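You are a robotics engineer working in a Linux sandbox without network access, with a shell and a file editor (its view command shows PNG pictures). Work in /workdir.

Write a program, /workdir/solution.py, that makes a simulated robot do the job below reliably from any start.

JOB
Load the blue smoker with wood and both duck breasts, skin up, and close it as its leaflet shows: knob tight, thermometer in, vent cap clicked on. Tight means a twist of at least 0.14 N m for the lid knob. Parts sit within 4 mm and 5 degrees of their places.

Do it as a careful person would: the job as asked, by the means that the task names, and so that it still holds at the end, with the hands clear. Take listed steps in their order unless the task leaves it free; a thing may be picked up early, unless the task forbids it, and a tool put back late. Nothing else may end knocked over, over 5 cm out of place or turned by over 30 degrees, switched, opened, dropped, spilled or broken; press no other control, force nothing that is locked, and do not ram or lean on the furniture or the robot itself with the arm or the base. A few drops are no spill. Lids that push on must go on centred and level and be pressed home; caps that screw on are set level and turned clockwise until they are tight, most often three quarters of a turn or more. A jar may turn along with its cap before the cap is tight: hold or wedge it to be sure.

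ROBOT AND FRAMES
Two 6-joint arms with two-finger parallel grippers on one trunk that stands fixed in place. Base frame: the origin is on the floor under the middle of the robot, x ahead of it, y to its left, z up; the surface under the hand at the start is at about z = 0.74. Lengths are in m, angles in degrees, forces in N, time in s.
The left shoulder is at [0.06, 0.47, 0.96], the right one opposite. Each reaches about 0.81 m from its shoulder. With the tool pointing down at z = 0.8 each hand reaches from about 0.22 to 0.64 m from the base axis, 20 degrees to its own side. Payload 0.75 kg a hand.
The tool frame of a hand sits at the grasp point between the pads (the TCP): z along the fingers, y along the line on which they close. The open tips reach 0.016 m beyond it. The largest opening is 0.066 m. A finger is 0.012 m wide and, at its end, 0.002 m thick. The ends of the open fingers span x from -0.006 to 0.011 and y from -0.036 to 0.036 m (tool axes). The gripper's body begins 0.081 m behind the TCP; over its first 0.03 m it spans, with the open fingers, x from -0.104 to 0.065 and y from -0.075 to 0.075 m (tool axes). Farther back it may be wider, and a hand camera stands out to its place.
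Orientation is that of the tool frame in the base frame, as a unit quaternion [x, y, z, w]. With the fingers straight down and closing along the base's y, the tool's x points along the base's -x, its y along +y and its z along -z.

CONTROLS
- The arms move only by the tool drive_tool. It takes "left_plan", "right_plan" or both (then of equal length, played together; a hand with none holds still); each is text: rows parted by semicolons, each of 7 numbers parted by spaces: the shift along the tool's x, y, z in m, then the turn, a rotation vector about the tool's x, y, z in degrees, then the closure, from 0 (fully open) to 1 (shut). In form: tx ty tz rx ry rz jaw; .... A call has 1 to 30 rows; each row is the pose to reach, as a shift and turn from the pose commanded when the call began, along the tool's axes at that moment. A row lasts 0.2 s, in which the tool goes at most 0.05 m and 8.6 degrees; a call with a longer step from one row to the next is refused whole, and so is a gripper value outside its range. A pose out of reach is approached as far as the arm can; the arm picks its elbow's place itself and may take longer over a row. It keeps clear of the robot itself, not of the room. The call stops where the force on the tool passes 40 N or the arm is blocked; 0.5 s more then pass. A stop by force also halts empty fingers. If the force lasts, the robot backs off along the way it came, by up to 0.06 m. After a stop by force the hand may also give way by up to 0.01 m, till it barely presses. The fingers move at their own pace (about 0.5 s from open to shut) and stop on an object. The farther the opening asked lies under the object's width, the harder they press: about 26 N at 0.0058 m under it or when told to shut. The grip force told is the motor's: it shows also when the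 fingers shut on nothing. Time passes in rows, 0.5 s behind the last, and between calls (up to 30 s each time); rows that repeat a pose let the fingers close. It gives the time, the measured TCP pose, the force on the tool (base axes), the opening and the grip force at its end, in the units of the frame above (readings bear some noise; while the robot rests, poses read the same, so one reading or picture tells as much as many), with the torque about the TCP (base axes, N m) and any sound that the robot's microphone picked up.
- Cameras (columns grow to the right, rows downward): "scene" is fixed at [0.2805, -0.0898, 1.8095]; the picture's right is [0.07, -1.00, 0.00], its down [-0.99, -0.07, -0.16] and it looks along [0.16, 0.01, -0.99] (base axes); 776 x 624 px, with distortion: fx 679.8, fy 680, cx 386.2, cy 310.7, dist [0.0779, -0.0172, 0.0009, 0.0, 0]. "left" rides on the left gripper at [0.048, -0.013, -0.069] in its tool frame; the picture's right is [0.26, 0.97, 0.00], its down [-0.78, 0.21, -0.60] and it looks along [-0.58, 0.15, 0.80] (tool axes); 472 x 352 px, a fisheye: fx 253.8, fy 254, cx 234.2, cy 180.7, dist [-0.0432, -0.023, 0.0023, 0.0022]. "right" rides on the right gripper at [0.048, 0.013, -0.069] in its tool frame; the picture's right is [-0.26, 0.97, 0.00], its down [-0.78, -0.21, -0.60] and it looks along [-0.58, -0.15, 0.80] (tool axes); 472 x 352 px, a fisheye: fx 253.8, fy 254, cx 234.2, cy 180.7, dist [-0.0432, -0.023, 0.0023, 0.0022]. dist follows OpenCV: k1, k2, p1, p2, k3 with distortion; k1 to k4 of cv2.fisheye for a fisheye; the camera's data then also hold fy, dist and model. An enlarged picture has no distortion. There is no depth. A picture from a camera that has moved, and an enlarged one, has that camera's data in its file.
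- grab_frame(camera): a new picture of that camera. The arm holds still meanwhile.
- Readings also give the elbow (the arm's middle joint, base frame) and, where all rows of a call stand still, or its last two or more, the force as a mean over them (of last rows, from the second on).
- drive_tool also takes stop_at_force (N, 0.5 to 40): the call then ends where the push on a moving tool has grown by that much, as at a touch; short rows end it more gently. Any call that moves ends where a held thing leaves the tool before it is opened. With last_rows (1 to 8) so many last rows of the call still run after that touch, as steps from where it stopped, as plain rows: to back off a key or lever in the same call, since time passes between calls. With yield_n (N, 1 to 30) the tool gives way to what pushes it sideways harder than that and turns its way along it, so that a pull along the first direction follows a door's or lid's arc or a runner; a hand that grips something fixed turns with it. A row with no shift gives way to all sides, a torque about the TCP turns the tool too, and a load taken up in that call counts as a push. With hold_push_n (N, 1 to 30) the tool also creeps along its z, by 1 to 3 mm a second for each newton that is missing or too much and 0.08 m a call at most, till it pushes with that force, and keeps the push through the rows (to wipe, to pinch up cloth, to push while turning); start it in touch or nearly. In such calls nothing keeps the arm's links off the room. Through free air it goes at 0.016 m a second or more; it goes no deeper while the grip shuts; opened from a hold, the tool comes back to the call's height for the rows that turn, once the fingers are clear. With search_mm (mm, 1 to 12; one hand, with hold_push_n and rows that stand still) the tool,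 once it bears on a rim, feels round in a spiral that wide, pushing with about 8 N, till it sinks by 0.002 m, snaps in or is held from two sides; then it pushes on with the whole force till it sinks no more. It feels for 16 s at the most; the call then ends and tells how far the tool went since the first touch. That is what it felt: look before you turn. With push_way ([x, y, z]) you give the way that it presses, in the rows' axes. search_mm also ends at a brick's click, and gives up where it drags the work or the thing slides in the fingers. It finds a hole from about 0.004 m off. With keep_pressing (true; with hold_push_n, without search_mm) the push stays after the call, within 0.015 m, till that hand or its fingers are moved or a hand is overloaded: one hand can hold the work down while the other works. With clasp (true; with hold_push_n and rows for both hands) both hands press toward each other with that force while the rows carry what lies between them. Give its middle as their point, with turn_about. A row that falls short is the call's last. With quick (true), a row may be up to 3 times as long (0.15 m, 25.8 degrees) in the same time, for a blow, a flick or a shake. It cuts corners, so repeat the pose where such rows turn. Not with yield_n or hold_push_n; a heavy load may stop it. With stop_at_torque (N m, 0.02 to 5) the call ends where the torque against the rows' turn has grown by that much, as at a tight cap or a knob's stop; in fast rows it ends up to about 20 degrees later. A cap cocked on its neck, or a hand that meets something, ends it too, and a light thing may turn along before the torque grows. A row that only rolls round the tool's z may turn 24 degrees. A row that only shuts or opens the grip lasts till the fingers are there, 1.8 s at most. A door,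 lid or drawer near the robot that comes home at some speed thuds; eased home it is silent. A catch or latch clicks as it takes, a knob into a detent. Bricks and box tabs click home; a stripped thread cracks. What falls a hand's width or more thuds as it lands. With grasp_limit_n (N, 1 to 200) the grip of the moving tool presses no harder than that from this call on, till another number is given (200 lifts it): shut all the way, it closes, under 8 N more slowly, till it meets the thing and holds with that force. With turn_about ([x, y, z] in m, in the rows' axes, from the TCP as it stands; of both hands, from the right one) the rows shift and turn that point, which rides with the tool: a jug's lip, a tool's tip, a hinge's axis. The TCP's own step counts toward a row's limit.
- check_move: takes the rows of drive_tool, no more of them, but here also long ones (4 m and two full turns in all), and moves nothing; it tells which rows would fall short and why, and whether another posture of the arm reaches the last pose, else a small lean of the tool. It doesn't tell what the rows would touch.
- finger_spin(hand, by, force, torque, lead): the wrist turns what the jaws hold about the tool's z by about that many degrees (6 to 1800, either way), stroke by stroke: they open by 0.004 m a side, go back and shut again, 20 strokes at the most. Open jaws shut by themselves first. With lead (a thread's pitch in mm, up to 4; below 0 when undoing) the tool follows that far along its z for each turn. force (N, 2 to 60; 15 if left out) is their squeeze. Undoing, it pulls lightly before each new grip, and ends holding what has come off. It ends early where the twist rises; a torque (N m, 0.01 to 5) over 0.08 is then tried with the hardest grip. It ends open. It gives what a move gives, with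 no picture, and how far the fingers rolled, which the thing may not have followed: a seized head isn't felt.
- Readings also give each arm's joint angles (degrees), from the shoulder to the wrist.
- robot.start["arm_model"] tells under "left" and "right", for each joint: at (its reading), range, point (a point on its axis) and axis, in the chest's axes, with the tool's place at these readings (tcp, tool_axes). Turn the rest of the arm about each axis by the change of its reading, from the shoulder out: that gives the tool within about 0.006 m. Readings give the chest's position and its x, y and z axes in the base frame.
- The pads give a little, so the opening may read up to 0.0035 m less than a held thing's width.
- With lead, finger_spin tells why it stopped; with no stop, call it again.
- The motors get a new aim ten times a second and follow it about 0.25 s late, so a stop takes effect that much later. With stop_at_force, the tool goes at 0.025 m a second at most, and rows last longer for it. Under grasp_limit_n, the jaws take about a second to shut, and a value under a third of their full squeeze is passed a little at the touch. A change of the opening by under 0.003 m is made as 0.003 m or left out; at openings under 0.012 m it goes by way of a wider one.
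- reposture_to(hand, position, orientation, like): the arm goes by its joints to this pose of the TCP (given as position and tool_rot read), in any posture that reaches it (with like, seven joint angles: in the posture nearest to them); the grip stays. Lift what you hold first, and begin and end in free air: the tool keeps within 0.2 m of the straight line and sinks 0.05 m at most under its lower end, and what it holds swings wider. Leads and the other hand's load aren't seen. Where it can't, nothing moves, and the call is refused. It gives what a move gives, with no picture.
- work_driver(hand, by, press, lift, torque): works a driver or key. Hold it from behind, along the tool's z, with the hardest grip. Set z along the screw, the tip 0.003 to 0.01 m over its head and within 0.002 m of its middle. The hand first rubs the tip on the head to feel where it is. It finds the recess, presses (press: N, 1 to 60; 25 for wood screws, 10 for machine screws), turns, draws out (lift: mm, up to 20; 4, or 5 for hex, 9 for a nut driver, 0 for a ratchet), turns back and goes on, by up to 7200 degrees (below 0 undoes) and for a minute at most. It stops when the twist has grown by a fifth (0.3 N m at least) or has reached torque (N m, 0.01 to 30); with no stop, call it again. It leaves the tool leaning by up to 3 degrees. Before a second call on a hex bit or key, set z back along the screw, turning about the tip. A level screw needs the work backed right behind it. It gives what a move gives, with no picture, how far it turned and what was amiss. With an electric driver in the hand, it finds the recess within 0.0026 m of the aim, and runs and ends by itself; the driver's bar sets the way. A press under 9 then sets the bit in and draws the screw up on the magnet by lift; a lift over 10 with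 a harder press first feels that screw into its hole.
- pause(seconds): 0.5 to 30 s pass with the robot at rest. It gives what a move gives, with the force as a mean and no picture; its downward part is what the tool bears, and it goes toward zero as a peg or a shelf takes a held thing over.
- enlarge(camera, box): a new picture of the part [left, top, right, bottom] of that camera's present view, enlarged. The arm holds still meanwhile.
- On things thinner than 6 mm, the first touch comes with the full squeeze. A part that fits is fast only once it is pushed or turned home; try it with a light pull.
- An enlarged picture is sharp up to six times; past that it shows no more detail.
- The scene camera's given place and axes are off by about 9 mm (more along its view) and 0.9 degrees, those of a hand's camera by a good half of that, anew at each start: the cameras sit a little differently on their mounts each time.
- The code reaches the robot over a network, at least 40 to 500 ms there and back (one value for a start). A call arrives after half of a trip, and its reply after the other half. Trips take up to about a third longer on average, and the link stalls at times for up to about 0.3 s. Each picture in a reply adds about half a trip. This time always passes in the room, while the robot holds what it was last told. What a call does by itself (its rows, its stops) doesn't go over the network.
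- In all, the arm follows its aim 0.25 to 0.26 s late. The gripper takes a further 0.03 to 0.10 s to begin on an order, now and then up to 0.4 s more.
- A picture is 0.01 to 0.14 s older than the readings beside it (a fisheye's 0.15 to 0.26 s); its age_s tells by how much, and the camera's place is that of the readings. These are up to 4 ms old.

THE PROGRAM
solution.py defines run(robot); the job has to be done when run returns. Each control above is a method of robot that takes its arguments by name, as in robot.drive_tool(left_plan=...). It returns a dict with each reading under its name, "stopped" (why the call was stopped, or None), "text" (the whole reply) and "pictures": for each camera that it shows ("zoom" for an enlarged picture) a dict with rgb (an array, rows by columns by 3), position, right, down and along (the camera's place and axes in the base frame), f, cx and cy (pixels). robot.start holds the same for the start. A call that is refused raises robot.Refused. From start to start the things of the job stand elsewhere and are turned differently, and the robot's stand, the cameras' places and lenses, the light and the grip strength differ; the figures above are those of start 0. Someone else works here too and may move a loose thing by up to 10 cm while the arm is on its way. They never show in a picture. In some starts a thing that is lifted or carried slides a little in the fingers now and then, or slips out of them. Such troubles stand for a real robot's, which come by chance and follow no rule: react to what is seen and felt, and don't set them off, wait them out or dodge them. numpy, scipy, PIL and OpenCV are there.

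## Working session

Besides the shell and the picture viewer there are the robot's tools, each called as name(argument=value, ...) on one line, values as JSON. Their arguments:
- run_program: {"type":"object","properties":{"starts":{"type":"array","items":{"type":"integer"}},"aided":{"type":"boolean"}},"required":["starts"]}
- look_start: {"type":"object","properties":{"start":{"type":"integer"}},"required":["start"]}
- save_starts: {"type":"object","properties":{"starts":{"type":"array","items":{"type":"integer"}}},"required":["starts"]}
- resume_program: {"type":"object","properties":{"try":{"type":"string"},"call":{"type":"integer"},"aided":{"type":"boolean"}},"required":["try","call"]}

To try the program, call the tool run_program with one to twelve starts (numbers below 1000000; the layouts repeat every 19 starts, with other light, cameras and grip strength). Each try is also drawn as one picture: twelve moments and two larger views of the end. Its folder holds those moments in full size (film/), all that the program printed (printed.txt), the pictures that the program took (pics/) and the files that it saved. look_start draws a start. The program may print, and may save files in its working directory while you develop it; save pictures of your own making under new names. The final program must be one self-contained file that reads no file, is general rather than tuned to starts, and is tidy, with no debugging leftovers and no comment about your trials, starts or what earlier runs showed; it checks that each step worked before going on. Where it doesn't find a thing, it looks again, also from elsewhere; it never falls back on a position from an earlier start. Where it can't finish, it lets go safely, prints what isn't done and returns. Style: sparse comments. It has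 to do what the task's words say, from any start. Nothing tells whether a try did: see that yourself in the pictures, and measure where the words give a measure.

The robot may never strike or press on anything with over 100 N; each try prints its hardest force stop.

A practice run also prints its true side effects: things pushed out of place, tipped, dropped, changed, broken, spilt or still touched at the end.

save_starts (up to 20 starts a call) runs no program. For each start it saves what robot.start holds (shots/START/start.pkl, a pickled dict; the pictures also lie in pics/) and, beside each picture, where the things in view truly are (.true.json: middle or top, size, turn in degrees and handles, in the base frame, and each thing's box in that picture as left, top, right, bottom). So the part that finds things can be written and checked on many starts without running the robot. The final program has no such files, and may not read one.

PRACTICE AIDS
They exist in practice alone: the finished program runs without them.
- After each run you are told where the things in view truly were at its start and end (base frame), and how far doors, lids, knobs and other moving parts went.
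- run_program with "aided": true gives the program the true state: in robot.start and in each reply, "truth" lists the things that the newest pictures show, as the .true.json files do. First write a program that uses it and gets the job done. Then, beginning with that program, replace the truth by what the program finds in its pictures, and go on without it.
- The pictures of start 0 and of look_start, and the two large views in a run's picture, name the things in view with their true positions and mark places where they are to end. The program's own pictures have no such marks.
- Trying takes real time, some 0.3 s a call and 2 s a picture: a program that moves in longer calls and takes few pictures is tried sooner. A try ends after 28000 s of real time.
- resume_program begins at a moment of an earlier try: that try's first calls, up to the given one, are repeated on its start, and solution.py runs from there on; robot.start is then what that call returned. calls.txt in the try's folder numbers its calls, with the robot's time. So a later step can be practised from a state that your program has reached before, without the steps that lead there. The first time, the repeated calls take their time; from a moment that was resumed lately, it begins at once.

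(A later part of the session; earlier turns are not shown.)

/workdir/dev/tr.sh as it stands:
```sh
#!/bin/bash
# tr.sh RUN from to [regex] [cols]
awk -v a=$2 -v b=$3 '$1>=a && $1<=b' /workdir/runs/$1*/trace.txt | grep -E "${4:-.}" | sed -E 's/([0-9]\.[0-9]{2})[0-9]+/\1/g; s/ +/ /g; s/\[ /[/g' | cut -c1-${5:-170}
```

run_program(starts=[164,165,166,167,168,169,170,171,172,173,174,175], aided=true)

```text
start 164: the program ran to its end; ended at 1165 s after 791 calls; force stops 0; side effects: none; picture: runs/058_start164/film.png
truly, at the start (base frame, m): smoker pan middle [0.605, 0.167, 0.771], turned -89.0 degrees; cherry wood block middle [0.369, -0.054, 0.748], turned 169.0 degrees; cherry wood block middle [0.405, -0.194, 0.748], turned -90.0 degrees; cherry wood block middle [0.34, -0.269, 0.748], turned 113.0 degrees; drip guard middle [0.604, 0.016, 0.758], turned -91.0 degrees; wire smoker grid middle [0.615, -0.156, 0.755], turned -95.0 degrees; cured duck breast middle [0.382, 0.371, 0.761], turned -84.0 degrees; cured duck breast middle [0.403, 0.228, 0.761], turned -80.0 degrees; smoker lid middle [0.594, 0.33, 0.766], turned -84.0 degrees; lid thermometer middle [0.457, 0.04, 0.772], turned -93.0 degrees; lid knob middle [0.275, 0.119, 0.754], turned 153.0 degrees; vent cap middle [0.455, 0.0, 0.788], turned 87.0 degrees; thermometer stand middle [0.456, 0.022, 0.76], turned -93.0 degrees; smoked duck chunk middle [0.449, -0.274, 0.762], turned 99.0 degrees; narrow meat board middle [0.392, 0.3, 0.744], turned -82.0 degrees; smoked duck chunk middle [0.523, -0.274, 0.762], turned 90.0 degrees
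truly, at the end (base frame, m): smoker pan middle [0.293, -0.005, 0.771], turned -89.0 degrees; smoker lid middle [0.293, -0.005, 0.821], turned -89.0 degrees; lid thermometer middle [0.375, -0.004, 0.835], turned -91.0 degrees; lid knob middle [0.293, -0.005, 0.849], turned 50.0 degrees; vent cap middle [0.223, -0.006, 0.844], turned 91.0 degrees
The smoker is loaded and closed.

start 165: the program ran to its end; ended at 1335 s after 875 calls; force stops 0; side effects: none; picture: runs/058_start165/film.png
truly, at the start (base frame, m): smoker pan middle [0.604, 0.157, 0.771], turned -88.0 degrees; cherry wood block middle [0.426, -0.151, 0.748], turned 155.0 degrees; cherry wood block middle [0.356, -0.145, 0.748], turned -119.0 degrees; cherry wood block middle [0.29, -0.219, 0.748], turned 53.0 degrees; drip guard middle [0.589, 0.012, 0.758], turned -91.0 degrees; wire smoker grid middle [0.618, -0.152, 0.755], turned -90.0 degrees; cured duck breast middle [0.383, 0.341, 0.761], turned -92.0 degrees; cured duck breast middle [0.382, 0.197, 0.761], turned -88.0 degrees; smoker lid middle [0.594, 0.328, 0.766], turned -98.0 degrees; lid thermometer middle [0.406, 0.074, 0.772], turned -60.0 degrees; lid knob middle [0.352, -0.046, 0.754], turned -124.0 degrees; vent cap middle [0.426, 0.039, 0.788], turned 120.0 degrees; thermometer stand middle [0.415, 0.058, 0.76], turned -60.0 degrees; narrow meat board middle [0.382, 0.269, 0.744], turned -90.0 degrees; smoked duck chunk middle [0.449, -0.274, 0.762], turned 99.0 degrees; smoked duck chunk middle [0.523, -0.274, 0.762], turned 90.0 degrees
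truly, at the end (base frame, m): smoker pan middle [0.306, -0.006, 0.771], turned -89.0 degrees; smoker lid middle [0.305, -0.007, 0.821], turned -89.0 degrees; lid thermometer middle [0.388, -0.007, 0.835], turned -89.0 degrees; lid knob middle [0.305, -0.007, 0.849], turned 100.0 degrees; vent cap middle [0.235, -0.008, 0.844], turned 99.0 degrees
Setback: the stand stands otherwise than planned.
Setback: the fingers closed to 0 mm on the grid.
The smoker is loaded and closed.

start 166: the program ran to its end; ended at 1417 s after 916 calls; force stops 0; side effects: none; picture: runs/058_start166/film.png
truly, at the start (base frame, m): smoker pan middle [0.603, 0.168, 0.771], turned -93.0 degrees; cherry wood block middle [0.355, -0.147, 0.748], turned 88.0 degrees; cherry wood block middle [0.433, -0.037, 0.748], turned -65.0 degrees; cherry wood block middle [0.329, -0.257, 0.748], turned -77.0 degrees; drip guard middle [0.585, 0.006, 0.758], turned -95.0 degrees; wire smoker grid middle [0.57, -0.152, 0.755], turned -86.0 degrees; cured duck breast middle [0.399, 0.337, 0.761], turned -106.0 degrees; cured duck breast middle [0.365, 0.197, 0.761], turned -102.0 degrees; smoker lid middle [0.587, 0.355, 0.766], turned -92.0 degrees; lid thermometer middle [0.39, 0.077, 0.772], turned -61.0 degrees; lid knob middle [0.276, -0.031, 0.754], turned 84.0 degrees; vent cap middle [0.409, 0.042, 0.788], turned 119.0 degrees; narrow meat board middle [0.382, 0.267, 0.744], turned -104.0 degrees; thermometer stand middle [0.399, 0.062, 0.76], turned -61.0 degrees; smoked duck chunk middle [0.449, -0.274, 0.762], turned 99.0 degrees; smoked duck chunk middle [0.523, -0.274, 0.762], turned 90.0 degrees
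truly, at the end (base frame, m): smoker pan middle [0.303, -0.002, 0.771], turned -89.0 degrees; smoker lid middle [0.304, -0.003, 0.821], turned -89.0 degrees; lid thermometer middle [0.387, -0.002, 0.835], turned -90.0 degrees; lid knob middle [0.304, -0.003, 0.849], turned 1.0 degrees; vent cap middle [0.234, -0.004, 0.844], turned 92.0 degrees
Setback: the block is not where it was.
Setback: the right arm stopped: stopped in row 10 (right hand): the held thing left the tool; the commanded pose is now the measured one.
The duck is 5.3 mm and 2.4 degrees off its place.
The smoker is loaded and closed.

start 167: the program ran to its end; ended at 1409 s after 853 calls; force stops 0; side effects: none; picture: runs/058_start167/film.png
truly, at the start (base frame, m): smoker pan middle [0.599, 0.066, 0.771], turned -82.0 degrees; cherry wood block middle [0.312, -0.303, 0.748], turned 30.0 degrees; cherry wood block middle [0.396, -0.091, 0.748], turned -89.0 degrees; cherry wood block middle [0.353, -0.224, 0.748], turned 93.0 degrees; drip guard middle [0.615, -0.094, 0.758], turned -89.0 degrees; wire smoker grid middle [0.607, -0.253, 0.755], turned -90.0 degrees; cured duck breast middle [0.376, 0.236, 0.761], turned -83.0 degrees; cured duck breast middle [0.398, 0.094, 0.761], turned -79.0 degrees; smoker lid middle [0.597, 0.255, 0.766], turned -89.0 degrees; lid thermometer middle [0.466, -0.065, 0.772], turned -107.0 degrees; lid knob middle [0.368, -0.162, 0.754], turned -32.0 degrees; vent cap middle [0.455, -0.104, 0.788], turned 73.0 degrees; thermometer stand middle [0.461, -0.082, 0.76], turned -107.0 degrees; narrow meat board middle [0.387, 0.165, 0.744], turned -81.0 degrees; smoked duck chunk middle [0.449, -0.374, 0.762], turned 99.0 degrees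; smoked duck chunk middle [0.523, -0.374, 0.762], turned 90.0 degrees
truly, at the end (base frame, m): smoker pan middle [0.294, -0.066, 0.771], turned -90.0 degrees; smoker lid middle [0.293, -0.066, 0.821], turned -90.0 degrees; lid thermometer middle [0.376, -0.065, 0.835], turned -90.0 degrees; lid knob middle [0.293, -0.066, 0.849], turned -110.0 degrees; vent cap middle [0.223, -0.066, 0.844], turned 135.0 degrees
The smoker is loaded and closed.

start 168: the program ran to its end; ended at 1903 s after 974 calls; force stops 0; side effects: none; picture: runs/058_start168/film.png
truly, at the start (base frame, m): smoker pan middle [0.606, 0.178, 0.771], turned -85.0 degrees; cherry wood block middle [0.413, -0.064, 0.748], turned 129.0 degrees; cherry wood block middle [0.328, -0.035, 0.748], turned 4.0 degrees; cherry wood block middle [0.327, -0.093, 0.748], turned 99.0 degrees; drip guard middle [0.6, 0.013, 0.758], turned -90.0 degrees; wire smoker grid middle [0.57, -0.133, 0.755], turned -92.0 degrees; cured duck breast middle [0.369, 0.344, 0.761], turned -85.0 degrees; cured duck breast middle [0.387, 0.201, 0.761], turned -81.0 degrees; smoker lid middle [0.597, 0.347, 0.766], turned -92.0 degrees; lid thermometer middle [0.418, 0.04, 0.772], turned -98.0 degrees; lid knob middle [0.289, 0.028, 0.754], turned 68.0 degrees; vent cap middle [0.413, 0.0, 0.788], turned 82.0 degrees; thermometer stand middle [0.416, 0.022, 0.76], turned -98.0 degrees; narrow meat board middle [0.378, 0.273, 0.744], turned -83.0 degrees; smoked duck chunk middle [0.449, -0.274, 0.762], turned 99.0 degrees; smoked duck chunk middle [0.523, -0.274, 0.762], turned 90.0 degrees
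truly, at the end (base frame, m): smoker pan middle [0.304, 0.02, 0.771], turned -90.0 degrees; smoker lid middle [0.304, 0.019, 0.821], turned -90.0 degrees; lid thermometer middle [0.387, 0.018, 0.835], turned -91.0 degrees; lid knob middle [0.304, 0.019, 0.849], turned 21.0 degrees; vent cap middle [0.234, 0.02, 0.844], turned 89.0 degrees
Setback: the block is not where it was.
The block is 2.8 mm and 0.4 degrees off its place.
The smoker is loaded and closed.

start 169: the program ran to its end; ended at 1252 s after 819 calls; force stops 0; side effects: none; picture: runs/058_start169/film.png
truly, at the start (base frame, m): smoker pan middle [0.608, 0.077, 0.771], turned -90.0 degrees; cherry wood block middle [0.365, -0.125, 0.748], turned 10.0 degrees; cherry wood block middle [0.309, -0.303, 0.748], turned -113.0 degrees; cherry wood block middle [0.444, -0.169, 0.748], turned 41.0 degrees; drip guard middle [0.611, -0.098, 0.758], turned -81.0 degrees; wire smoker grid middle [0.616, -0.251, 0.755], turned 91.0 degrees; cured duck breast middle [0.358, 0.196, 0.761], turned -93.0 degrees; cured duck breast middle [0.356, 0.052, 0.761], turned -89.0 degrees; smoker lid middle [0.593, 0.253, 0.766], turned -99.0 degrees; lid thermometer middle [0.439, -0.046, 0.772], turned -99.0 degrees; lid knob middle [0.38, -0.258, 0.754], turned 130.0 degrees; vent cap middle [0.433, -0.086, 0.788], turned 81.0 degrees; narrow meat board middle [0.357, 0.124, 0.744], turned -91.0 degrees; thermometer stand middle [0.436, -0.064, 0.76], turned -99.0 degrees; smoked duck chunk middle [0.449, -0.374, 0.762], turned 99.0 degrees; smoked duck chunk middle [0.523, -0.374, 0.762], turned 90.0 degrees
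truly, at the end (base frame, m): smoker pan middle [0.297, -0.103, 0.771], turned -89.0 degrees; smoker lid middle [0.298, -0.102, 0.821], turned -89.0 degrees; lid thermometer middle [0.381, -0.101, 0.835], turned -89.0 degrees; lid knob middle [0.298, -0.102, 0.849], turned 92.0 degrees; vent cap middle [0.228, -0.103, 0.844], turned 91.0 degrees; narrow meat board middle [0.357, 0.124, 0.744], turned -91.0 degrees
Setback: the pan is not where it was.
The smoker is loaded and closed.

start 170: the program ran to its end; ended at 1664 s after 910 calls; force stops 0; side effects: none; picture: runs/058_start170/film.png
truly, at the start (base frame, m): smoker pan middle [0.587, -0.032, 0.771], turned -92.0 degrees; cherry wood block middle [0.336, 0.023, 0.748], turned 103.0 degrees; cherry wood block middle [0.419, -0.367, 0.748], turned -87.0 degrees; cherry wood block middle [0.431, -0.259, 0.748], turned 137.0 degrees; drip guard middle [0.597, -0.188, 0.758], turned -90.0 degrees; wire smoker grid middle [0.587, -0.348, 0.755], turned -81.0 degrees; cured duck breast middle [0.431, 0.152, 0.761], turned -92.0 degrees; cured duck breast middle [0.431, 0.008, 0.761], turned -88.0 degrees; smoker lid middle [0.59, 0.167, 0.766], turned -85.0 degrees; lid thermometer middle [0.403, -0.147, 0.772], turned -126.0 degrees; lid knob middle [0.305, -0.259, 0.754], turned -52.0 degrees; vent cap middle [0.379, -0.179, 0.788], turned 54.0 degrees; thermometer stand middle [0.392, -0.162, 0.76], turned -126.0 degrees; narrow meat board middle [0.431, 0.08, 0.744], turned -90.0 degrees; smoked duck chunk middle [0.449, -0.474, 0.762], turned 99.0 degrees; smoked duck chunk middle [0.523, -0.474, 0.762], turned 90.0 degrees
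truly, at the end (base frame, m): smoker pan middle [0.293, -0.144, 0.771], turned -90.0 degrees; smoker lid middle [0.292, -0.143, 0.821], turned -90.0 degrees; lid thermometer middle [0.376, -0.142, 0.835], turned -90.0 degrees; lid knob middle [0.292, -0.143, 0.849], turned -97.0 degrees; vent cap middle [0.222, -0.143, 0.844], turned 91.0 degrees
The smoker is loaded and closed.

start 171: the program ran to its end; ended at 1183 s after 828 calls; force stops 0; side effects: none; picture: runs/058_start171/film.png
truly, at the start (base frame, m): smoker pan middle [0.594, -0.033, 0.771], turned -82.0 degrees; cherry wood block middle [0.305, -0.028, 0.748], turned -79.0 degrees; cherry wood block middle [0.445, -0.31, 0.748], turned 103.0 degrees; cherry wood block middle [0.44, -0.25, 0.748], turned 71.0 degrees; drip guard middle [0.597, -0.188, 0.758], turned -90.0 degrees; wire smoker grid middle [0.6, -0.352, 0.755], turned -81.0 degrees; cured duck breast middle [0.428, 0.173, 0.761], turned -94.0 degrees; cured duck breast middle [0.424, 0.029, 0.761], turned -90.0 degrees; smoker lid middle [0.596, 0.158, 0.766], turned -86.0 degrees; lid thermometer middle [0.384, -0.121, 0.772], turned -70.0 degrees; lid knob middle [0.378, -0.308, 0.754], turned 99.0 degrees; vent cap middle [0.397, -0.159, 0.788], turned 110.0 degrees; thermometer stand middle [0.39, -0.138, 0.76], turned -70.0 degrees; narrow meat board middle [0.426, 0.101, 0.744], turned -92.0 degrees; smoked duck chunk middle [0.449, -0.474, 0.762], turned 99.0 degrees; smoked duck chunk middle [0.523, -0.474, 0.762], turned 90.0 degrees
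truly, at the end (base frame, m): smoker pan middle [0.296, -0.128, 0.771], turned -89.0 degrees; smoker lid middle [0.296, -0.128, 0.821], turned -90.0 degrees; lid thermometer middle [0.378, -0.128, 0.835], turned -90.0 degrees; lid knob middle [0.296, -0.128, 0.849], turned 6.0 degrees; vent cap middle [0.226, -0.128, 0.844], turned 84.0 degrees
Setback: the guard stands otherwise than planned.
The guard is 2.7 mm and 0.2 degrees off its place.
The smoker is loaded and closed.

start 172: the program ran to its end; ended at 1304 s after 828 calls; force stops 0; side effects: none; picture: runs/058_start172/film.png
truly, at the start (base frame, m): smoker pan middle [0.591, 0.065, 0.771], turned -91.0 degrees; cherry wood block middle [0.47, -0.051, 0.748], turned 79.0 degrees; cherry wood block middle [0.352, -0.181, 0.748], turned 134.0 degrees; cherry wood block middle [0.369, -0.258, 0.748], turned -73.0 degrees; drip guard middle [0.602, -0.086, 0.758], turned -89.0 degrees; wire smoker grid middle [0.544, -0.238, 0.755], turned -87.0 degrees; cured duck breast middle [0.424, 0.248, 0.761], turned -104.0 degrees; cured duck breast middle [0.395, 0.107, 0.761], turned -100.0 degrees; smoker lid middle [0.589, 0.232, 0.766], turned -89.0 degrees; lid thermometer middle [0.398, -0.06, 0.772], turned -85.0 degrees; lid knob middle [0.295, -0.261, 0.754], turned 142.0 degrees; vent cap middle [0.402, -0.1, 0.788], turned 95.0 degrees; thermometer stand middle [0.4, -0.078, 0.76], turned -85.0 degrees; narrow meat board middle [0.409, 0.178, 0.744], turned -102.0 degrees; smoked duck chunk middle [0.449, -0.374, 0.762], turned 99.0 degrees; smoked duck chunk middle [0.523, -0.374, 0.762], turned 90.0 degrees
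truly, at the end (base frame, m): smoker pan middle [0.294, -0.052, 0.771], turned -89.0 degrees; smoker lid middle [0.294, -0.051, 0.821], turned -90.0 degrees; lid thermometer middle [0.377, -0.051, 0.835], turned -89.0 degrees; lid knob middle [0.294, -0.051, 0.849], turned 90.0 degrees; vent cap middle [0.224, -0.052, 0.844], turned -35.0 degrees
The smoker is loaded and closed.

start 173: the program ran to its end; ended at 1348 s after 930 calls; force stops 0; side effects: none; picture: runs/058_start173/film.png
truly, at the start (base frame, m): smoker pan middle [0.603, 0.077, 0.771], turned -92.0 degrees; cherry wood block middle [0.347, -0.001, 0.748], turned 99.0 degrees; cherry wood block middle [0.378, -0.324, 0.748], turned -120.0 degrees; cherry wood block middle [0.277, -0.161, 0.748], turned 34.0 degrees; drip guard middle [0.57, -0.08, 0.758], turned -86.0 degrees; wire smoker grid middle [0.528, -0.241, 0.755], turned -82.0 degrees; cured duck breast middle [0.432, 0.269, 0.761], turned -92.0 degrees; cured duck breast middle [0.431, 0.125, 0.761], turned -88.0 degrees; smoker lid middle [0.6, 0.255, 0.766], turned 90.0 degrees; lid thermometer middle [0.406, -0.068, 0.772], turned -60.0 degrees; lid knob middle [0.298, -0.283, 0.754], turned 64.0 degrees; vent cap middle [0.427, -0.103, 0.788], turned 120.0 degrees; narrow meat board middle [0.432, 0.197, 0.744], turned -90.0 degrees; thermometer stand middle [0.416, -0.084, 0.76], turned -60.0 degrees
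truly, at the end (base frame, m): smoker pan middle [0.299, -0.031, 0.771], turned -90.0 degrees; smoker lid middle [0.299, -0.032, 0.821], turned -90.0 degrees; lid thermometer middle [0.382, -0.032, 0.835], turned -89.0 degrees; lid knob middle [0.299, -0.032, 0.849], turned -36.0 degrees; vent cap middle [0.229, -0.032, 0.844], turned 90.0 degrees
Setback: the fingers closed to 0 mm on the pan.
The block is 2.8 mm and 0.2 degrees off its place.
Setback: the right arm stopped: stopped in row 7 (right hand): the held thing left the tool; the commanded pose is now the measured one.
Setback: the left arm stopped: stopped in row 8 (left hand): the held thing left the tool; the commanded pose is now the measured one.
The smoker is loaded and closed.

start 174: the program ran to its end; ended at 1200 s after 815 calls; force stops 0; side effects: none; picture: runs/058_start174/film.png
truly, at the start (base frame, m): smoker pan middle [0.587, 0.065, 0.771], turned -88.0 degrees; cherry wood block middle [0.383, -0.21, 0.748], turned -95.0 degrees; cherry wood block middle [0.33, -0.077, 0.748], turned -69.0 degrees; cherry wood block middle [0.439, -0.209, 0.748], turned 155.0 degrees; drip guard middle [0.583, -0.099, 0.758], turned -91.0 degrees; wire smoker grid middle [0.599, -0.25, 0.755], turned -88.0 degrees; cured duck breast middle [0.394, 0.267, 0.761], turned -85.0 degrees; cured duck breast middle [0.412, 0.124, 0.761], turned -81.0 degrees; smoker lid middle [0.591, 0.261, 0.766], turned -96.0 degrees; lid thermometer middle [0.441, -0.072, 0.772], turned -107.0 degrees; lid knob middle [0.294, -0.327, 0.754], turned 175.0 degrees; vent cap middle [0.429, -0.11, 0.788], turned 73.0 degrees; thermometer stand middle [0.436, -0.089, 0.76], turned -107.0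 degrees; narrow meat board middle [0.403, 0.196, 0.744], turned -83.0 degrees; smoked duck chunk middle [0.449, -0.374, 0.762], turned 99.0 degrees; smoked duck chunk middle [0.523, -0.374, 0.762], turned 90.0 degrees
truly, at the end (base frame, m): smoker pan middle [0.291, -0.037, 0.771], turned -90.0 degrees; smoker lid middle [0.291, -0.037, 0.821], turned -90.0 degrees; lid thermometer middle [0.374, -0.036, 0.835], turned -91.0 degrees; lid knob middle [0.291, -0.037, 0.849], turned 133.0 degrees; vent cap middle [0.221, -0.037, 0.844], turned 126.0 degrees
Setback: the fingers meet something beside the pan.
The smoker is loaded and closed.

start 175: the program ran to its end; ended at 1453 s after 877 calls; force stops 0; side effects: none; picture: runs/058_start175/film.png
truly, at the start (base frame, m): smoker pan middle [0.61, 0.064, 0.771], turned -88.0 degrees; cherry wood block middle [0.331, -0.005, 0.748], turned -20.0 degrees; cherry wood block middle [0.519, -0.069, 0.748], turned -132.0 degrees; cherry wood block middle [0.594, -0.058, 0.748], turned 55.0 degrees; drip guard middle [0.305, -0.191, 0.758], turned -16.0 degrees; wire smoker grid middle [0.571, -0.202, 0.755], turned -94.0 degrees; cured duck breast middle [0.425, 0.245, 0.761], turned -89.0 degrees; cured duck breast middle [0.433, 0.102, 0.761], turned -85.0 degrees; smoker lid middle [0.597, 0.242, 0.766], turned -92.0 degrees; lid thermometer middle [0.431, -0.053, 0.772], turned -85.0 degrees; lid knob middle [0.424, -0.285, 0.754], turned 83.0 degrees; vent cap middle [0.434, -0.093, 0.788], turned 95.0 degrees; narrow meat board middle [0.429, 0.174, 0.744], turned -87.0 degrees; thermometer stand middle [0.432, -0.071, 0.76], turned -85.0 degrees
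truly, at the end (base frame, m): smoker pan middle [0.297, -0.053, 0.771], turned -90.0 degrees; smoker lid middle [0.297, -0.052, 0.821], turned -90.0 degrees; lid thermometer middle [0.38, -0.052, 0.835], turned -91.0 degrees; lid knob middle [0.297, -0.052, 0.849], turned -27.0 degrees; vent cap middle [0.227, -0.052, 0.844], turned 137.0 degrees
Setback: the right arm stopped: stopped in row 8 (right hand): the held thing left the tool; the commanded pose is now the measured one.
The smoker is loaded and closed.
```

```bash
cd /workdir/dev; python3 fin.py 058; for d in ../runs/058*; do echo $(basename $d) $(grep -h CLOSE $d/trace.txt | cut -d' ' -f3- | tr -s ' ') $(grep -E "fit (left|right) .*sd \[4" $d/trace.txt | awk '{print $3,$4,$5}' | tr '\n' ' '); done; grep -l BUG ../runs/058*/trace.txt; du -sh ../runs; df -h /workdir | tail -1
```

```text
058_start164 bl 1.4/0 bl 1.0/1 bl 1.4/0 gu 1.4/0 gr 1.5/0 du 1.9/0 du 2.5/0 kn 0.0/0 ca 0.5/0 th 1.4/2 stand 12/-4 tw [0.34]
058_start165 bl 1.4/0 bl 1.0/1 bl 1.0/1 gu 1.0/0 gr 1.1/1 du 1.9/1 du 0.7/0 kn 0.0/0 ca 1.1/0 th 1.5/0 stand 21/27 tw [0.37]
058_start166 bl 1.0/1 bl 2.2/0 bl 3.2/1 gu 3.0/0 gr 2.3/0 du 1.0/1 du 1.0/1 kn 0.0/0 ca 0.5/0 th 0.7/1 stand 37/16 tw [0.31]
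058_start167 bl 1.0/1 bl 0.2/0 bl 0.2/1 gu 1.0/1 gr 1.5/0 du 1.2/0 du 0.8/1 kn 0.0/0 ca 0.5/0 th 1.2/0 stand 8/-17 tw [0.36]
058_start168 bl 2.2/0 bl 0.2/1 bl 2.0/0 gu 1.0/0 gr 2.3/0 du 0.6/1 du 1.3/1 kn 0.0/0 ca 1.1/0 th 1.2/1 stand 36/-12 tw [0.44]
058_start169 bl 1.0/1 bl 1.0/1 bl 2.2/0 gu 1.0/0 gr 1.5/0 du 0.8/0 du 2.0/0 kn 0.0/0 ca 0.5/0 th 0.7/0 stand 42/-10 tw [0.32]
058_start170 bl 1.0/1 bl 1.0/0 bl 2.0/1 gu 2.0/1 gr 1.5/0 du 0.8/0 du 1.8/0 kn 0.0/0 ca 0.5/0 th 1.3/0 stand 38/-20 tw [0.48]
058_start171 bl 1.4/0 bl 1.4/0 bl 1.0/0 gu 4.2/1 gr 2.3/0 du 1.0/0 du 1.4/0 kn 0.0/0 ca 0.5/0 th 1.4/0 stand 33/21 tw [0.31]
058_start172 bl 2.8/1 bl 0.2/0 bl 2.0/1 gu 0.2/1 gr 1.5/0 du 1.1/0 du 1.7/1 kn 0.0/0 ca 1.1/0 th 0.6/1 stand 21/7 tw [0.31]
058_start173 bl 1.0/1 bl 1.0/1 bl 1.0/1 gu 1.0/0 gr 1.5/0 du 0.8/0 du 1.8/0 kn 0.0/0 ca 0.5/0 th 0.6/1 stand 41/27 tw [0.34]
058_start174 bl 0.2/1 bl 2.0/0 bl 1.4/1 gu 1.4/1 gr 2.1/0 du 1.2/1 du 1.5/1 kn 0.0/0 ca 0.5/0 th 1.2/1 stand 30/-16 tw [0.33]
058_start175 bl 1.0/1 bl 0.2/1 bl 2.0/1 gu 1.4/0 gr 2.3/0 du 2.5/1 du 1.5/0 kn 0.0/0 ca 0.5/0 th 0.6/1 stand 39/6 tw [0.33]
058_start164 [ 0.4 -0.5 54.5] left BAD 0.93 left ok 0.93 right BAD 0.94 right ok 0.94
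058_start165 [-0.7 0.6 54.5] left BAD 0.95 left ok 0.95 right BAD 0.98 right ok 0.98
058_start166 [ 0.8 0.3 54.7] left BAD 0.94 left ok 0.94 right BAD 0.99 right ok 0.99
058_start167 [ 0.1 0.2 54.7] left BAD 0.99 left ok 0.99 right BAD 0.79 right BAD 0.99 right ok 0.99
058_start168 [ 0.9 -0.5 54.8] left BAD 0.98 left ok 0.98 right BAD 0.96 right ok 0.96
058_start169 [ 0.6 -0.8 54.5] left BAD 0.97 left ok 0.97 right BAD 0.94 right ok 0.94
058_start170 [ 0.3 -0.5 54.8] left BAD 0.75 left BAD 0.77 left BAD 0.87 left BAD 0.64 left BAD 0.8 left BAD 0.7 left ok 0.87 right BAD 0.85 right BAD 0.9 right BAD 0.87 right ok 0.88
058_start171 [ 1. -1. 54.5] left BAD 0.85 left BAD 0.75 left BAD 0.99 left ok 0.99 right BAD 0.94 right ok 0.94
058_start172 [ 0.6 -0.8 54.3] left BAD 0.76 left BAD 0.95 left ok 0.95 right BAD 0.97 right ok 0.97
058_start173 [-0.2 -0.7 54.7] left BAD 0.91 left BAD 0.84 left BAD 0.99 left ok 0.99 right BAD 0.94 right ok 0.94
058_start174 [ 0.8 -0.9 54.5] left BAD 0.95 left ok 0.95 right BAD 0.85 right BAD 0.99 right ok 0.99
058_start175 [-0.5 0.5 54.9] left BAD 0.98 left ok 0.98 right BAD 0.96 right ok 0.96
44G	../runs
/dev/vda        252G   46G   36G  57% /
```

```bash
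cd /workdir/dev; ls; ./tr.sh 058_start171 0 2000 "INSPECT guard|AUDIT guard|REST guard|GRASP guard|guard" | head -80
```

```text
a1.py
a2.py
a3.py
a4.py
arm0.py
arm1.py
b1.py
b2.py
b3.py
b4.py
b5.py
b6.py
b7.py
b8.py
b9.py
ba.py
bad0.pkl
bad10.pkl
base.py
bench.py
bf.py
bt.py
build.sh
c1.py
c2.py
c3.py
cal.pkl
cal.py
cal.txt
cal0.pkl
cal1.py
cal2.py
cal3.py
cal4.py
cal5.py
cal5_0.pkl
cal5_1.pkl
cal6.py
cal_3.pkl
cal_8.pkl
cal_out0.pkl
cal_out1.pkl
cal_truth.pkl
cams.pkl
crops.py
cw.py
devpre.py
dial.py
dial2.py
dims.py
dry.py
dry_0.txt
dry_10.txt
dry_15.txt
dry_5.txt
e1.py
e100.py
e101.py
e2.py
e3.py
e4.py
e5.py
e6.py
e7.py
e8.py
ed.py
f1.py
f2.py
f3.py
fallback_043.py
fin.py
fing.py
fs.py
g1.py
g2.py
g3.py
g4.py
geo.py
kin0.py
lay.py
leaf.py
lib.py
lid1.py
lid2.py
lid2_0.pkl
lid2_1.pkl
lid3.py
lid4.py
ls.py
m0.png
m1.png
m2.png
m3.png
m3.py
m4.py
main_a.py
main_b.py
main_d.py
main_k.py
main_l.py
main_r.py
main_s.py
main_x.py
mc.py
mc1.txt
mc2.py
mc2.txt
mk.sh
mont.py
mount.pkl
o1.txt
o2.txt
ov.py
panT.pkl
pf.py
rep.sh
s1.py
sets.pkl
sheet.py
src_043
src_057
st.py
st2.py
st3.py
st4.py
sth.py
sv.py
t1.py
t10.py
t11.py
t12.py
t13.py
t14.py
t15.py
t2.py
t20.py
t21.py
t22.py
t23.py
t24.py
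t25.py
t26.py
t27.py
t3.py
t30.py
t31.py
t4.py
t5.py
t6.py
t7.py
t8.py
t9.py
tr.sh
v.png
v1.png
vis0.py
x0.py
x1.py
x2.py
x3.py
x4.py
zs.py
zs2.py
18 FIND guard None [(0.78, array([600., -192.]), 0), (0.35, array([558., -342.]), 0), (0.34, array([402., 150.]), 0), (0.33, array([670., -194.]), 0)]
19 fit guard ok 0.92 155 [-1.7 -1.2 -0.3 0. 0.3 1.5] sd [7.8 7.7 2.1 0.2 0.2 3.3]
19 AUDIT guard vs world err [3.2 -5.6 0.5] yaw -0.5 tilt est 0.1 true 0 
19 MERIT guard 0.76 0.33
36 fit guard ok 0.75 57 [0.5 -1. 1.3 -0.1 0.1 0.1] sd [1.1 1.3 2.5 0.3 0.4 0.3]
66 fit guard BAD 0.6 104 [-0.2 -0. 0.9 -0. -0. 0. ] sd [1. 0.4 1.8 0.2 0.2 0.2]
97 fit guard BAD 0.61 105 [-0.3 -0. 0.9 -0. -0. 0. ] sd [1. 0.4 1.8 0.2 0.2 0.2]
97 GRASP guard right (-90, 15, 10) [596.6 -193.6 740. ]
100 fit guard ok 0.82 132 [1.7 -0.3 0.5 0. -0.3 0.1] sd [2.2 2.5 1.5 0.4 0.4 0.4]
102 fit guard BAD 0.02 0 [-0. -0. -0. 0. 0. 0.] sd [0.7 0.7 0.8 0.2 0.3 0.5]
102 fit guard ok 0.73 62 [-0.6 -22.5 -0.5 -0.2 -0. 0.4] sd [4.6 4.6 2.2 0.6 0.6 4.1]
104 fit guard ok 0.63 55 [0.5 -1. -0.6 0.1 0.1 -0. ] sd [3.4 0.9 0.8 0.4 0.4 0.5]
104 fit guard ok 0.9 73 [21.5 -1.2 -0.9 0.2 -0.3 -0. ] sd [5.6 4.6 2.2 0.6 0.7 4.1]
104 !!! the guard stands otherwise than planned 
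107 fit guard BAD 0.72 129 [3.8 -2.2 0.9 -0. -0. -0.1] sd [2.8 2.5 1.8 0.2 0.2 0.8]
107 GRASP guard right (-90, 20, 10) [613.2 -212.8 740. ]
110 fit guard ok 0.9 147 [4. -3.9 0.3 -0. -0.2 -0. ] sd [3. 2.9 1.3 0.3 0.4 0.8]
112 fit guard ok 0.87 89 [0.2 -0.1 -0.3 -0. 0. 0.1] sd [0.8 0.7 0.7 0.2 0.2 0.5]
114 fit guard ok 0.81 74 [0. -0.1 -0.5 -0. 0. -0. ] sd [0.8 0.7 0.6 0.2 0.2 0.5]
117 fit guard ok 0.81 68 [-0.1 -0. -0.1 0. 0. 0. ] sd [0.7 0.5 0.6 0.2 0.2 0.3]
117 AUDIT guard vs world err [-0.7 -6.7 0.4] yaw -1.1 tilt est 0.0 true 0 
120 fit guard ok 0.8 55 [-0.1 1. -1.6 1.3 0.9 0.4] sd [1.3 1. 1.3 1.5 2.1 1.5]
125 fit guard ok 0.68 52 [-0. -0. -0. -0. 0.1 0.1] sd [0.4 0.6 0.6 0.6 0.5 0.4]
125 AUDIT guard vs world err [-1.4 -3.9 -2.3] yaw -0.2 tilt est 0.2 true 2 
134 fit guard ok 0.9 91 [-0. 1.6 -0.9 0.1 0.1 -0.1] sd [3. 2.9 1.7 0.5 0.5 2. ]
134 AUDIT guard vs world err [-2.4 -3.4 0.5] yaw -0.5 tilt est 0.0 true 0 
137 fit guard BAD 0.73 139 [0.3 1.1 0.4 -0. -0. -0.1] sd [1.7 1.5 2. 0.2 0.2 0.4]
160 fit guard BAD 0.73 140 [0.4 1.3 0.5 -0. -0. -0.1] sd [1.6 1.4 2. 0.2 0.2 0.4]
184 fit guard BAD 0.73 140 [0.7 1.2 0.5 -0. -0. -0.1] sd [1.5 1.4 1.9 0.2 0.2 0.4]
187 fit guard BAD 0.52 55 [0.3 -0.1 -0.6 0.1 -0.1 -0. ] sd [1.7 1.4 1.3 0.3 0.3 0.4]
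207 fit guard BAD 0.74 142 [0.5 1.1 0.5 -0. -0. -0.1] sd [1.5 1.4 1.9 0.2 0.2 0.4]
210 fit guard BAD 0.47 50 [2.4 0.5 -1.7 0.2 -0.2 0.1] sd [1.9 2. 1.6 0.4 0.4 0.5]
243 fit guard BAD 0.73 140 [0.6 1. 0.7 -0. -0. -0.1] sd [1.4 1.3 1.9 0.2 0.2 0.4]
247 fit guard ok 0.78 88 [0.5 1.6 -0.7 0. -0.1 0. ] sd [1.4 1.6 1.4 0.3 0.3 0.4]
249 fit guard ok 0.66 37 [0.8 -0.5 -0.3 -0. 0.1 -0. ] sd [1.2 1.1 1.2 0.3 0.3 0.4]
285 fit guard BAD 0.75 143 [-0. 0.1 0.7 -0. -0. -0. ] sd [0.8 0.8 1.9 0.2 0.2 0.3]
332 fit guard BAD 0.74 141 [0. 0.1 0.5 0. -0. -0. ] sd [0.8 0.8 1.8 0.2 0.2 0.3]
333 STATE [('guard', 'pan', 0, 3.3)]
333 GRASP guard right (-90, 0, 10) [276.2 -377.4 739.9]
336 fit guard ok 0.92 122 [-0.6 -1.3 0.2 -0.1 0.1 -0.1] sd [1.5 1.5 1.3 0.3 0.4 0.4]
338 fit guard ok 0.91 85 [-0.4 0.2 -0.8 0.1 -0. -0.2] sd [0.8 0.8 0.8 0.2 0.2 0.5]
340 fit guard ok 0.86 72 [-0.2 0.6 -0.8 0.2 0. -0.1] sd [0.9 0.9 0.8 0.3 0.3 0.5]
343 fit guard ok 0.84 64 [0.1 0.1 -0.3 -0. 0. 0.1] sd [0.7 0.7 0.7 0.2 0.3 0.3]
343 AUDIT guard vs world err [-2.3 -2.2 0.3] yaw -0.9 tilt est 0.2 true 0 
346 fit guard ok 0.88 53 [0.1 0.3 -0.1 0.5 -0.2 0.4] sd [1. 1.3 1.3 2.1 1.5 1.5]
350 fit guard ok 0.62 37 [0.1 0.1 0.2 0. -0.1 -0.2] sd [0.7 0.4 0.5 0.4 0.6 0.4]
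350 AUDIT guard vs pan err [-1.1 -0.6 -0.4] yaw 0.9 tilt est 0.0 true 0 true rel [-1. 0. 77.5] yaw -1.0
351 fit guard ok 0.85 24 [0.4 0.5 0.3 -0.1 0.1 -0. ] sd [1. 0.9 1.8 0.4 0.5 0.3]
351 AUDIT guard vs pan err [-1.2 -0.2 -0.4] yaw 0.9 tilt est 0.1 true 0 true rel [-1. 0. 77.5] yaw -1.0
356 fit guard ok 0.73 43 [0.1 0. -0.1 -0. -0.3 -0.1] sd [0.6 0.3 0.5 0.5 0.6 0.3]
356 AUDIT guard vs pan err [-1. 0.6 -0.9] yaw -0.0 tilt est 0.4 true 0 true rel [0. 2. 50.5] yaw 0.0
357 fit guard ok 0.76 21 [0.1 0.2 0.5 -0.1 0.1 -0. ] sd [0.7 0.5 1.7 0.4 0.4 0.3]
357 AUDIT guard vs pan err [-0.9 0.7 -0.8] yaw -0.0 tilt est 0.4 true 0 true rel [0. 2. 50.5] yaw 0.0
360 fit guard ok 0.55 30 [0.1 0. -0.1 0. -0.1 -0. ] sd [0.6 0.3 0.5 0.5 0.6 0.3]
360 AUDIT guard vs pan err [-1.4 0.7 -1.1] yaw -0.1 tilt est 0.2 true 0 true rel [1. 1. 52.5] yaw 0.0
361 fit guard ok 0.75 21 [0.1 -0.1 0.1 0. 0.1 0.1] sd [0.7 0.4 1.7 0.4 0.4 0.3]
361 AUDIT guard vs pan err [-1.3 0.6 -1.1] yaw -0.0 tilt est 0.2 true 0 true rel [1. 1. 52.5] yaw 0.0
369 fit guard ok 0.8 44 [0.1 -0.1 0.3 -0.1 -0.2 -0.1] sd [0.6 0.3 0.5 0.5 0.6 0.3]
369 AUDIT guard vs pan err [-0.5 -0.3 -1.2] yaw 0.1 tilt est 0.6 true 1 true rel [0. 1. 27.5] yaw 0.0
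370 fit guard ok 0.93 26 [0.5 0. 0.1 -0. 0.1 0. ] sd [0.7 0.4 1.7 0.4 0.3 0.3]
370 AUDIT guard vs pan err [-0.1 -0.3 -1.1] yaw 0.1 tilt est 0.7 true 1 true rel [0. 1. 27.5] yaw 0.0
373 fit guard ok 0.8 44 [0.1 -0.1 0.2 -0. -0.1 -0. ] sd [0.6 0.3 0.5 0.4 0.6 0.3]
373 AUDIT guard vs pan err [-0.1 0.3 -1.2] yaw 0.2 tilt est 0.6 true 1 true rel [0. 0. 27.5] yaw 0.0
374 fit guard ok 0.93 26 [0.3 0.1 0.1 -0. 0.1 -0. ] sd [0.6 0.4 1.7 0.4 0.3 0.2]
374 AUDIT guard vs pan err [0.2 0.3 -1.1] yaw 0.2 tilt est 0.7 true 1 true rel [0. 0. 27.5] yaw 0.0
379 REST guard 0.00
383 fit guard ok 0.81 47 [0.1 0.4 -0.1 0.2 -0.6 0.2] sd [0.5 0.3 0.5 0.4 0.6 0.3]
383 AUDIT guard vs pan err [-0.9 -0.2 -0.3] yaw 1.1 tilt est 0.9 true 0 true rel [-1. 1. 3.5] yaw -1.0
384 fit guard ok 0.81 23 [0.4 0.1 -0.4 -0. 0. -0.1] sd [0.7 0.4 1.7 0.4 0.3 0.3]
384 AUDIT guard vs pan err [-0.7 -0.1 -0.3] yaw 1.0 tilt est 0.9 true 0 true rel [-1. 1. 3.5] yaw -1.0
388 fit guard ok 0.86 69 [0.8 0.3 0.1 0. -0. 0.1] sd [2.1 2. 0.6 0.3 0.3 2. ]
388 AUDIT guard vs pan err [0.1 -0.1 -0.2] yaw 1.1 tilt est 0.2 true 0 true rel [-1. 1. 3.5] yaw -1.0
392 fit guard ok 0.86 126 [-3.6 0.4 -0. 0. -0. -0.2] sd [2.2 2.1 1.7 0.2 0.2 1.5]
392 INSPECT guard 0.86 [-1.3 -2.4 3.3] 2.7 0.2
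392 AUDIT guard vs pan err [-3.5 0.3 -0.2] yaw 0.8 tilt est 0.2 true 0 true rel [-1. 1. 3.5] yaw -1.0
392 STATE [('guard', 'pan', 0, 3.3)]
392 GRASP guard right (90, 0, 10) [293. -129.6 743.8]
395 fit guard ok 0.65 84 [-0.2 -0.1 0.8 0. 0. 0.1] sd [0.7 0.6 0.7 0.3 0.3 0.2]
397 fit guard ok 0.62 58 [-0.1 -0.1 0.1 0. -0. -0.1] sd [0.7 0.6 0.5 0.3 0.3 0.5]
397 fit guard ok 0.81 74 [4.3 -0.2 0.5 0. -0.4 -0.2] sd [4.6 4.6 2.1 0.6 0.6 4.1]
```

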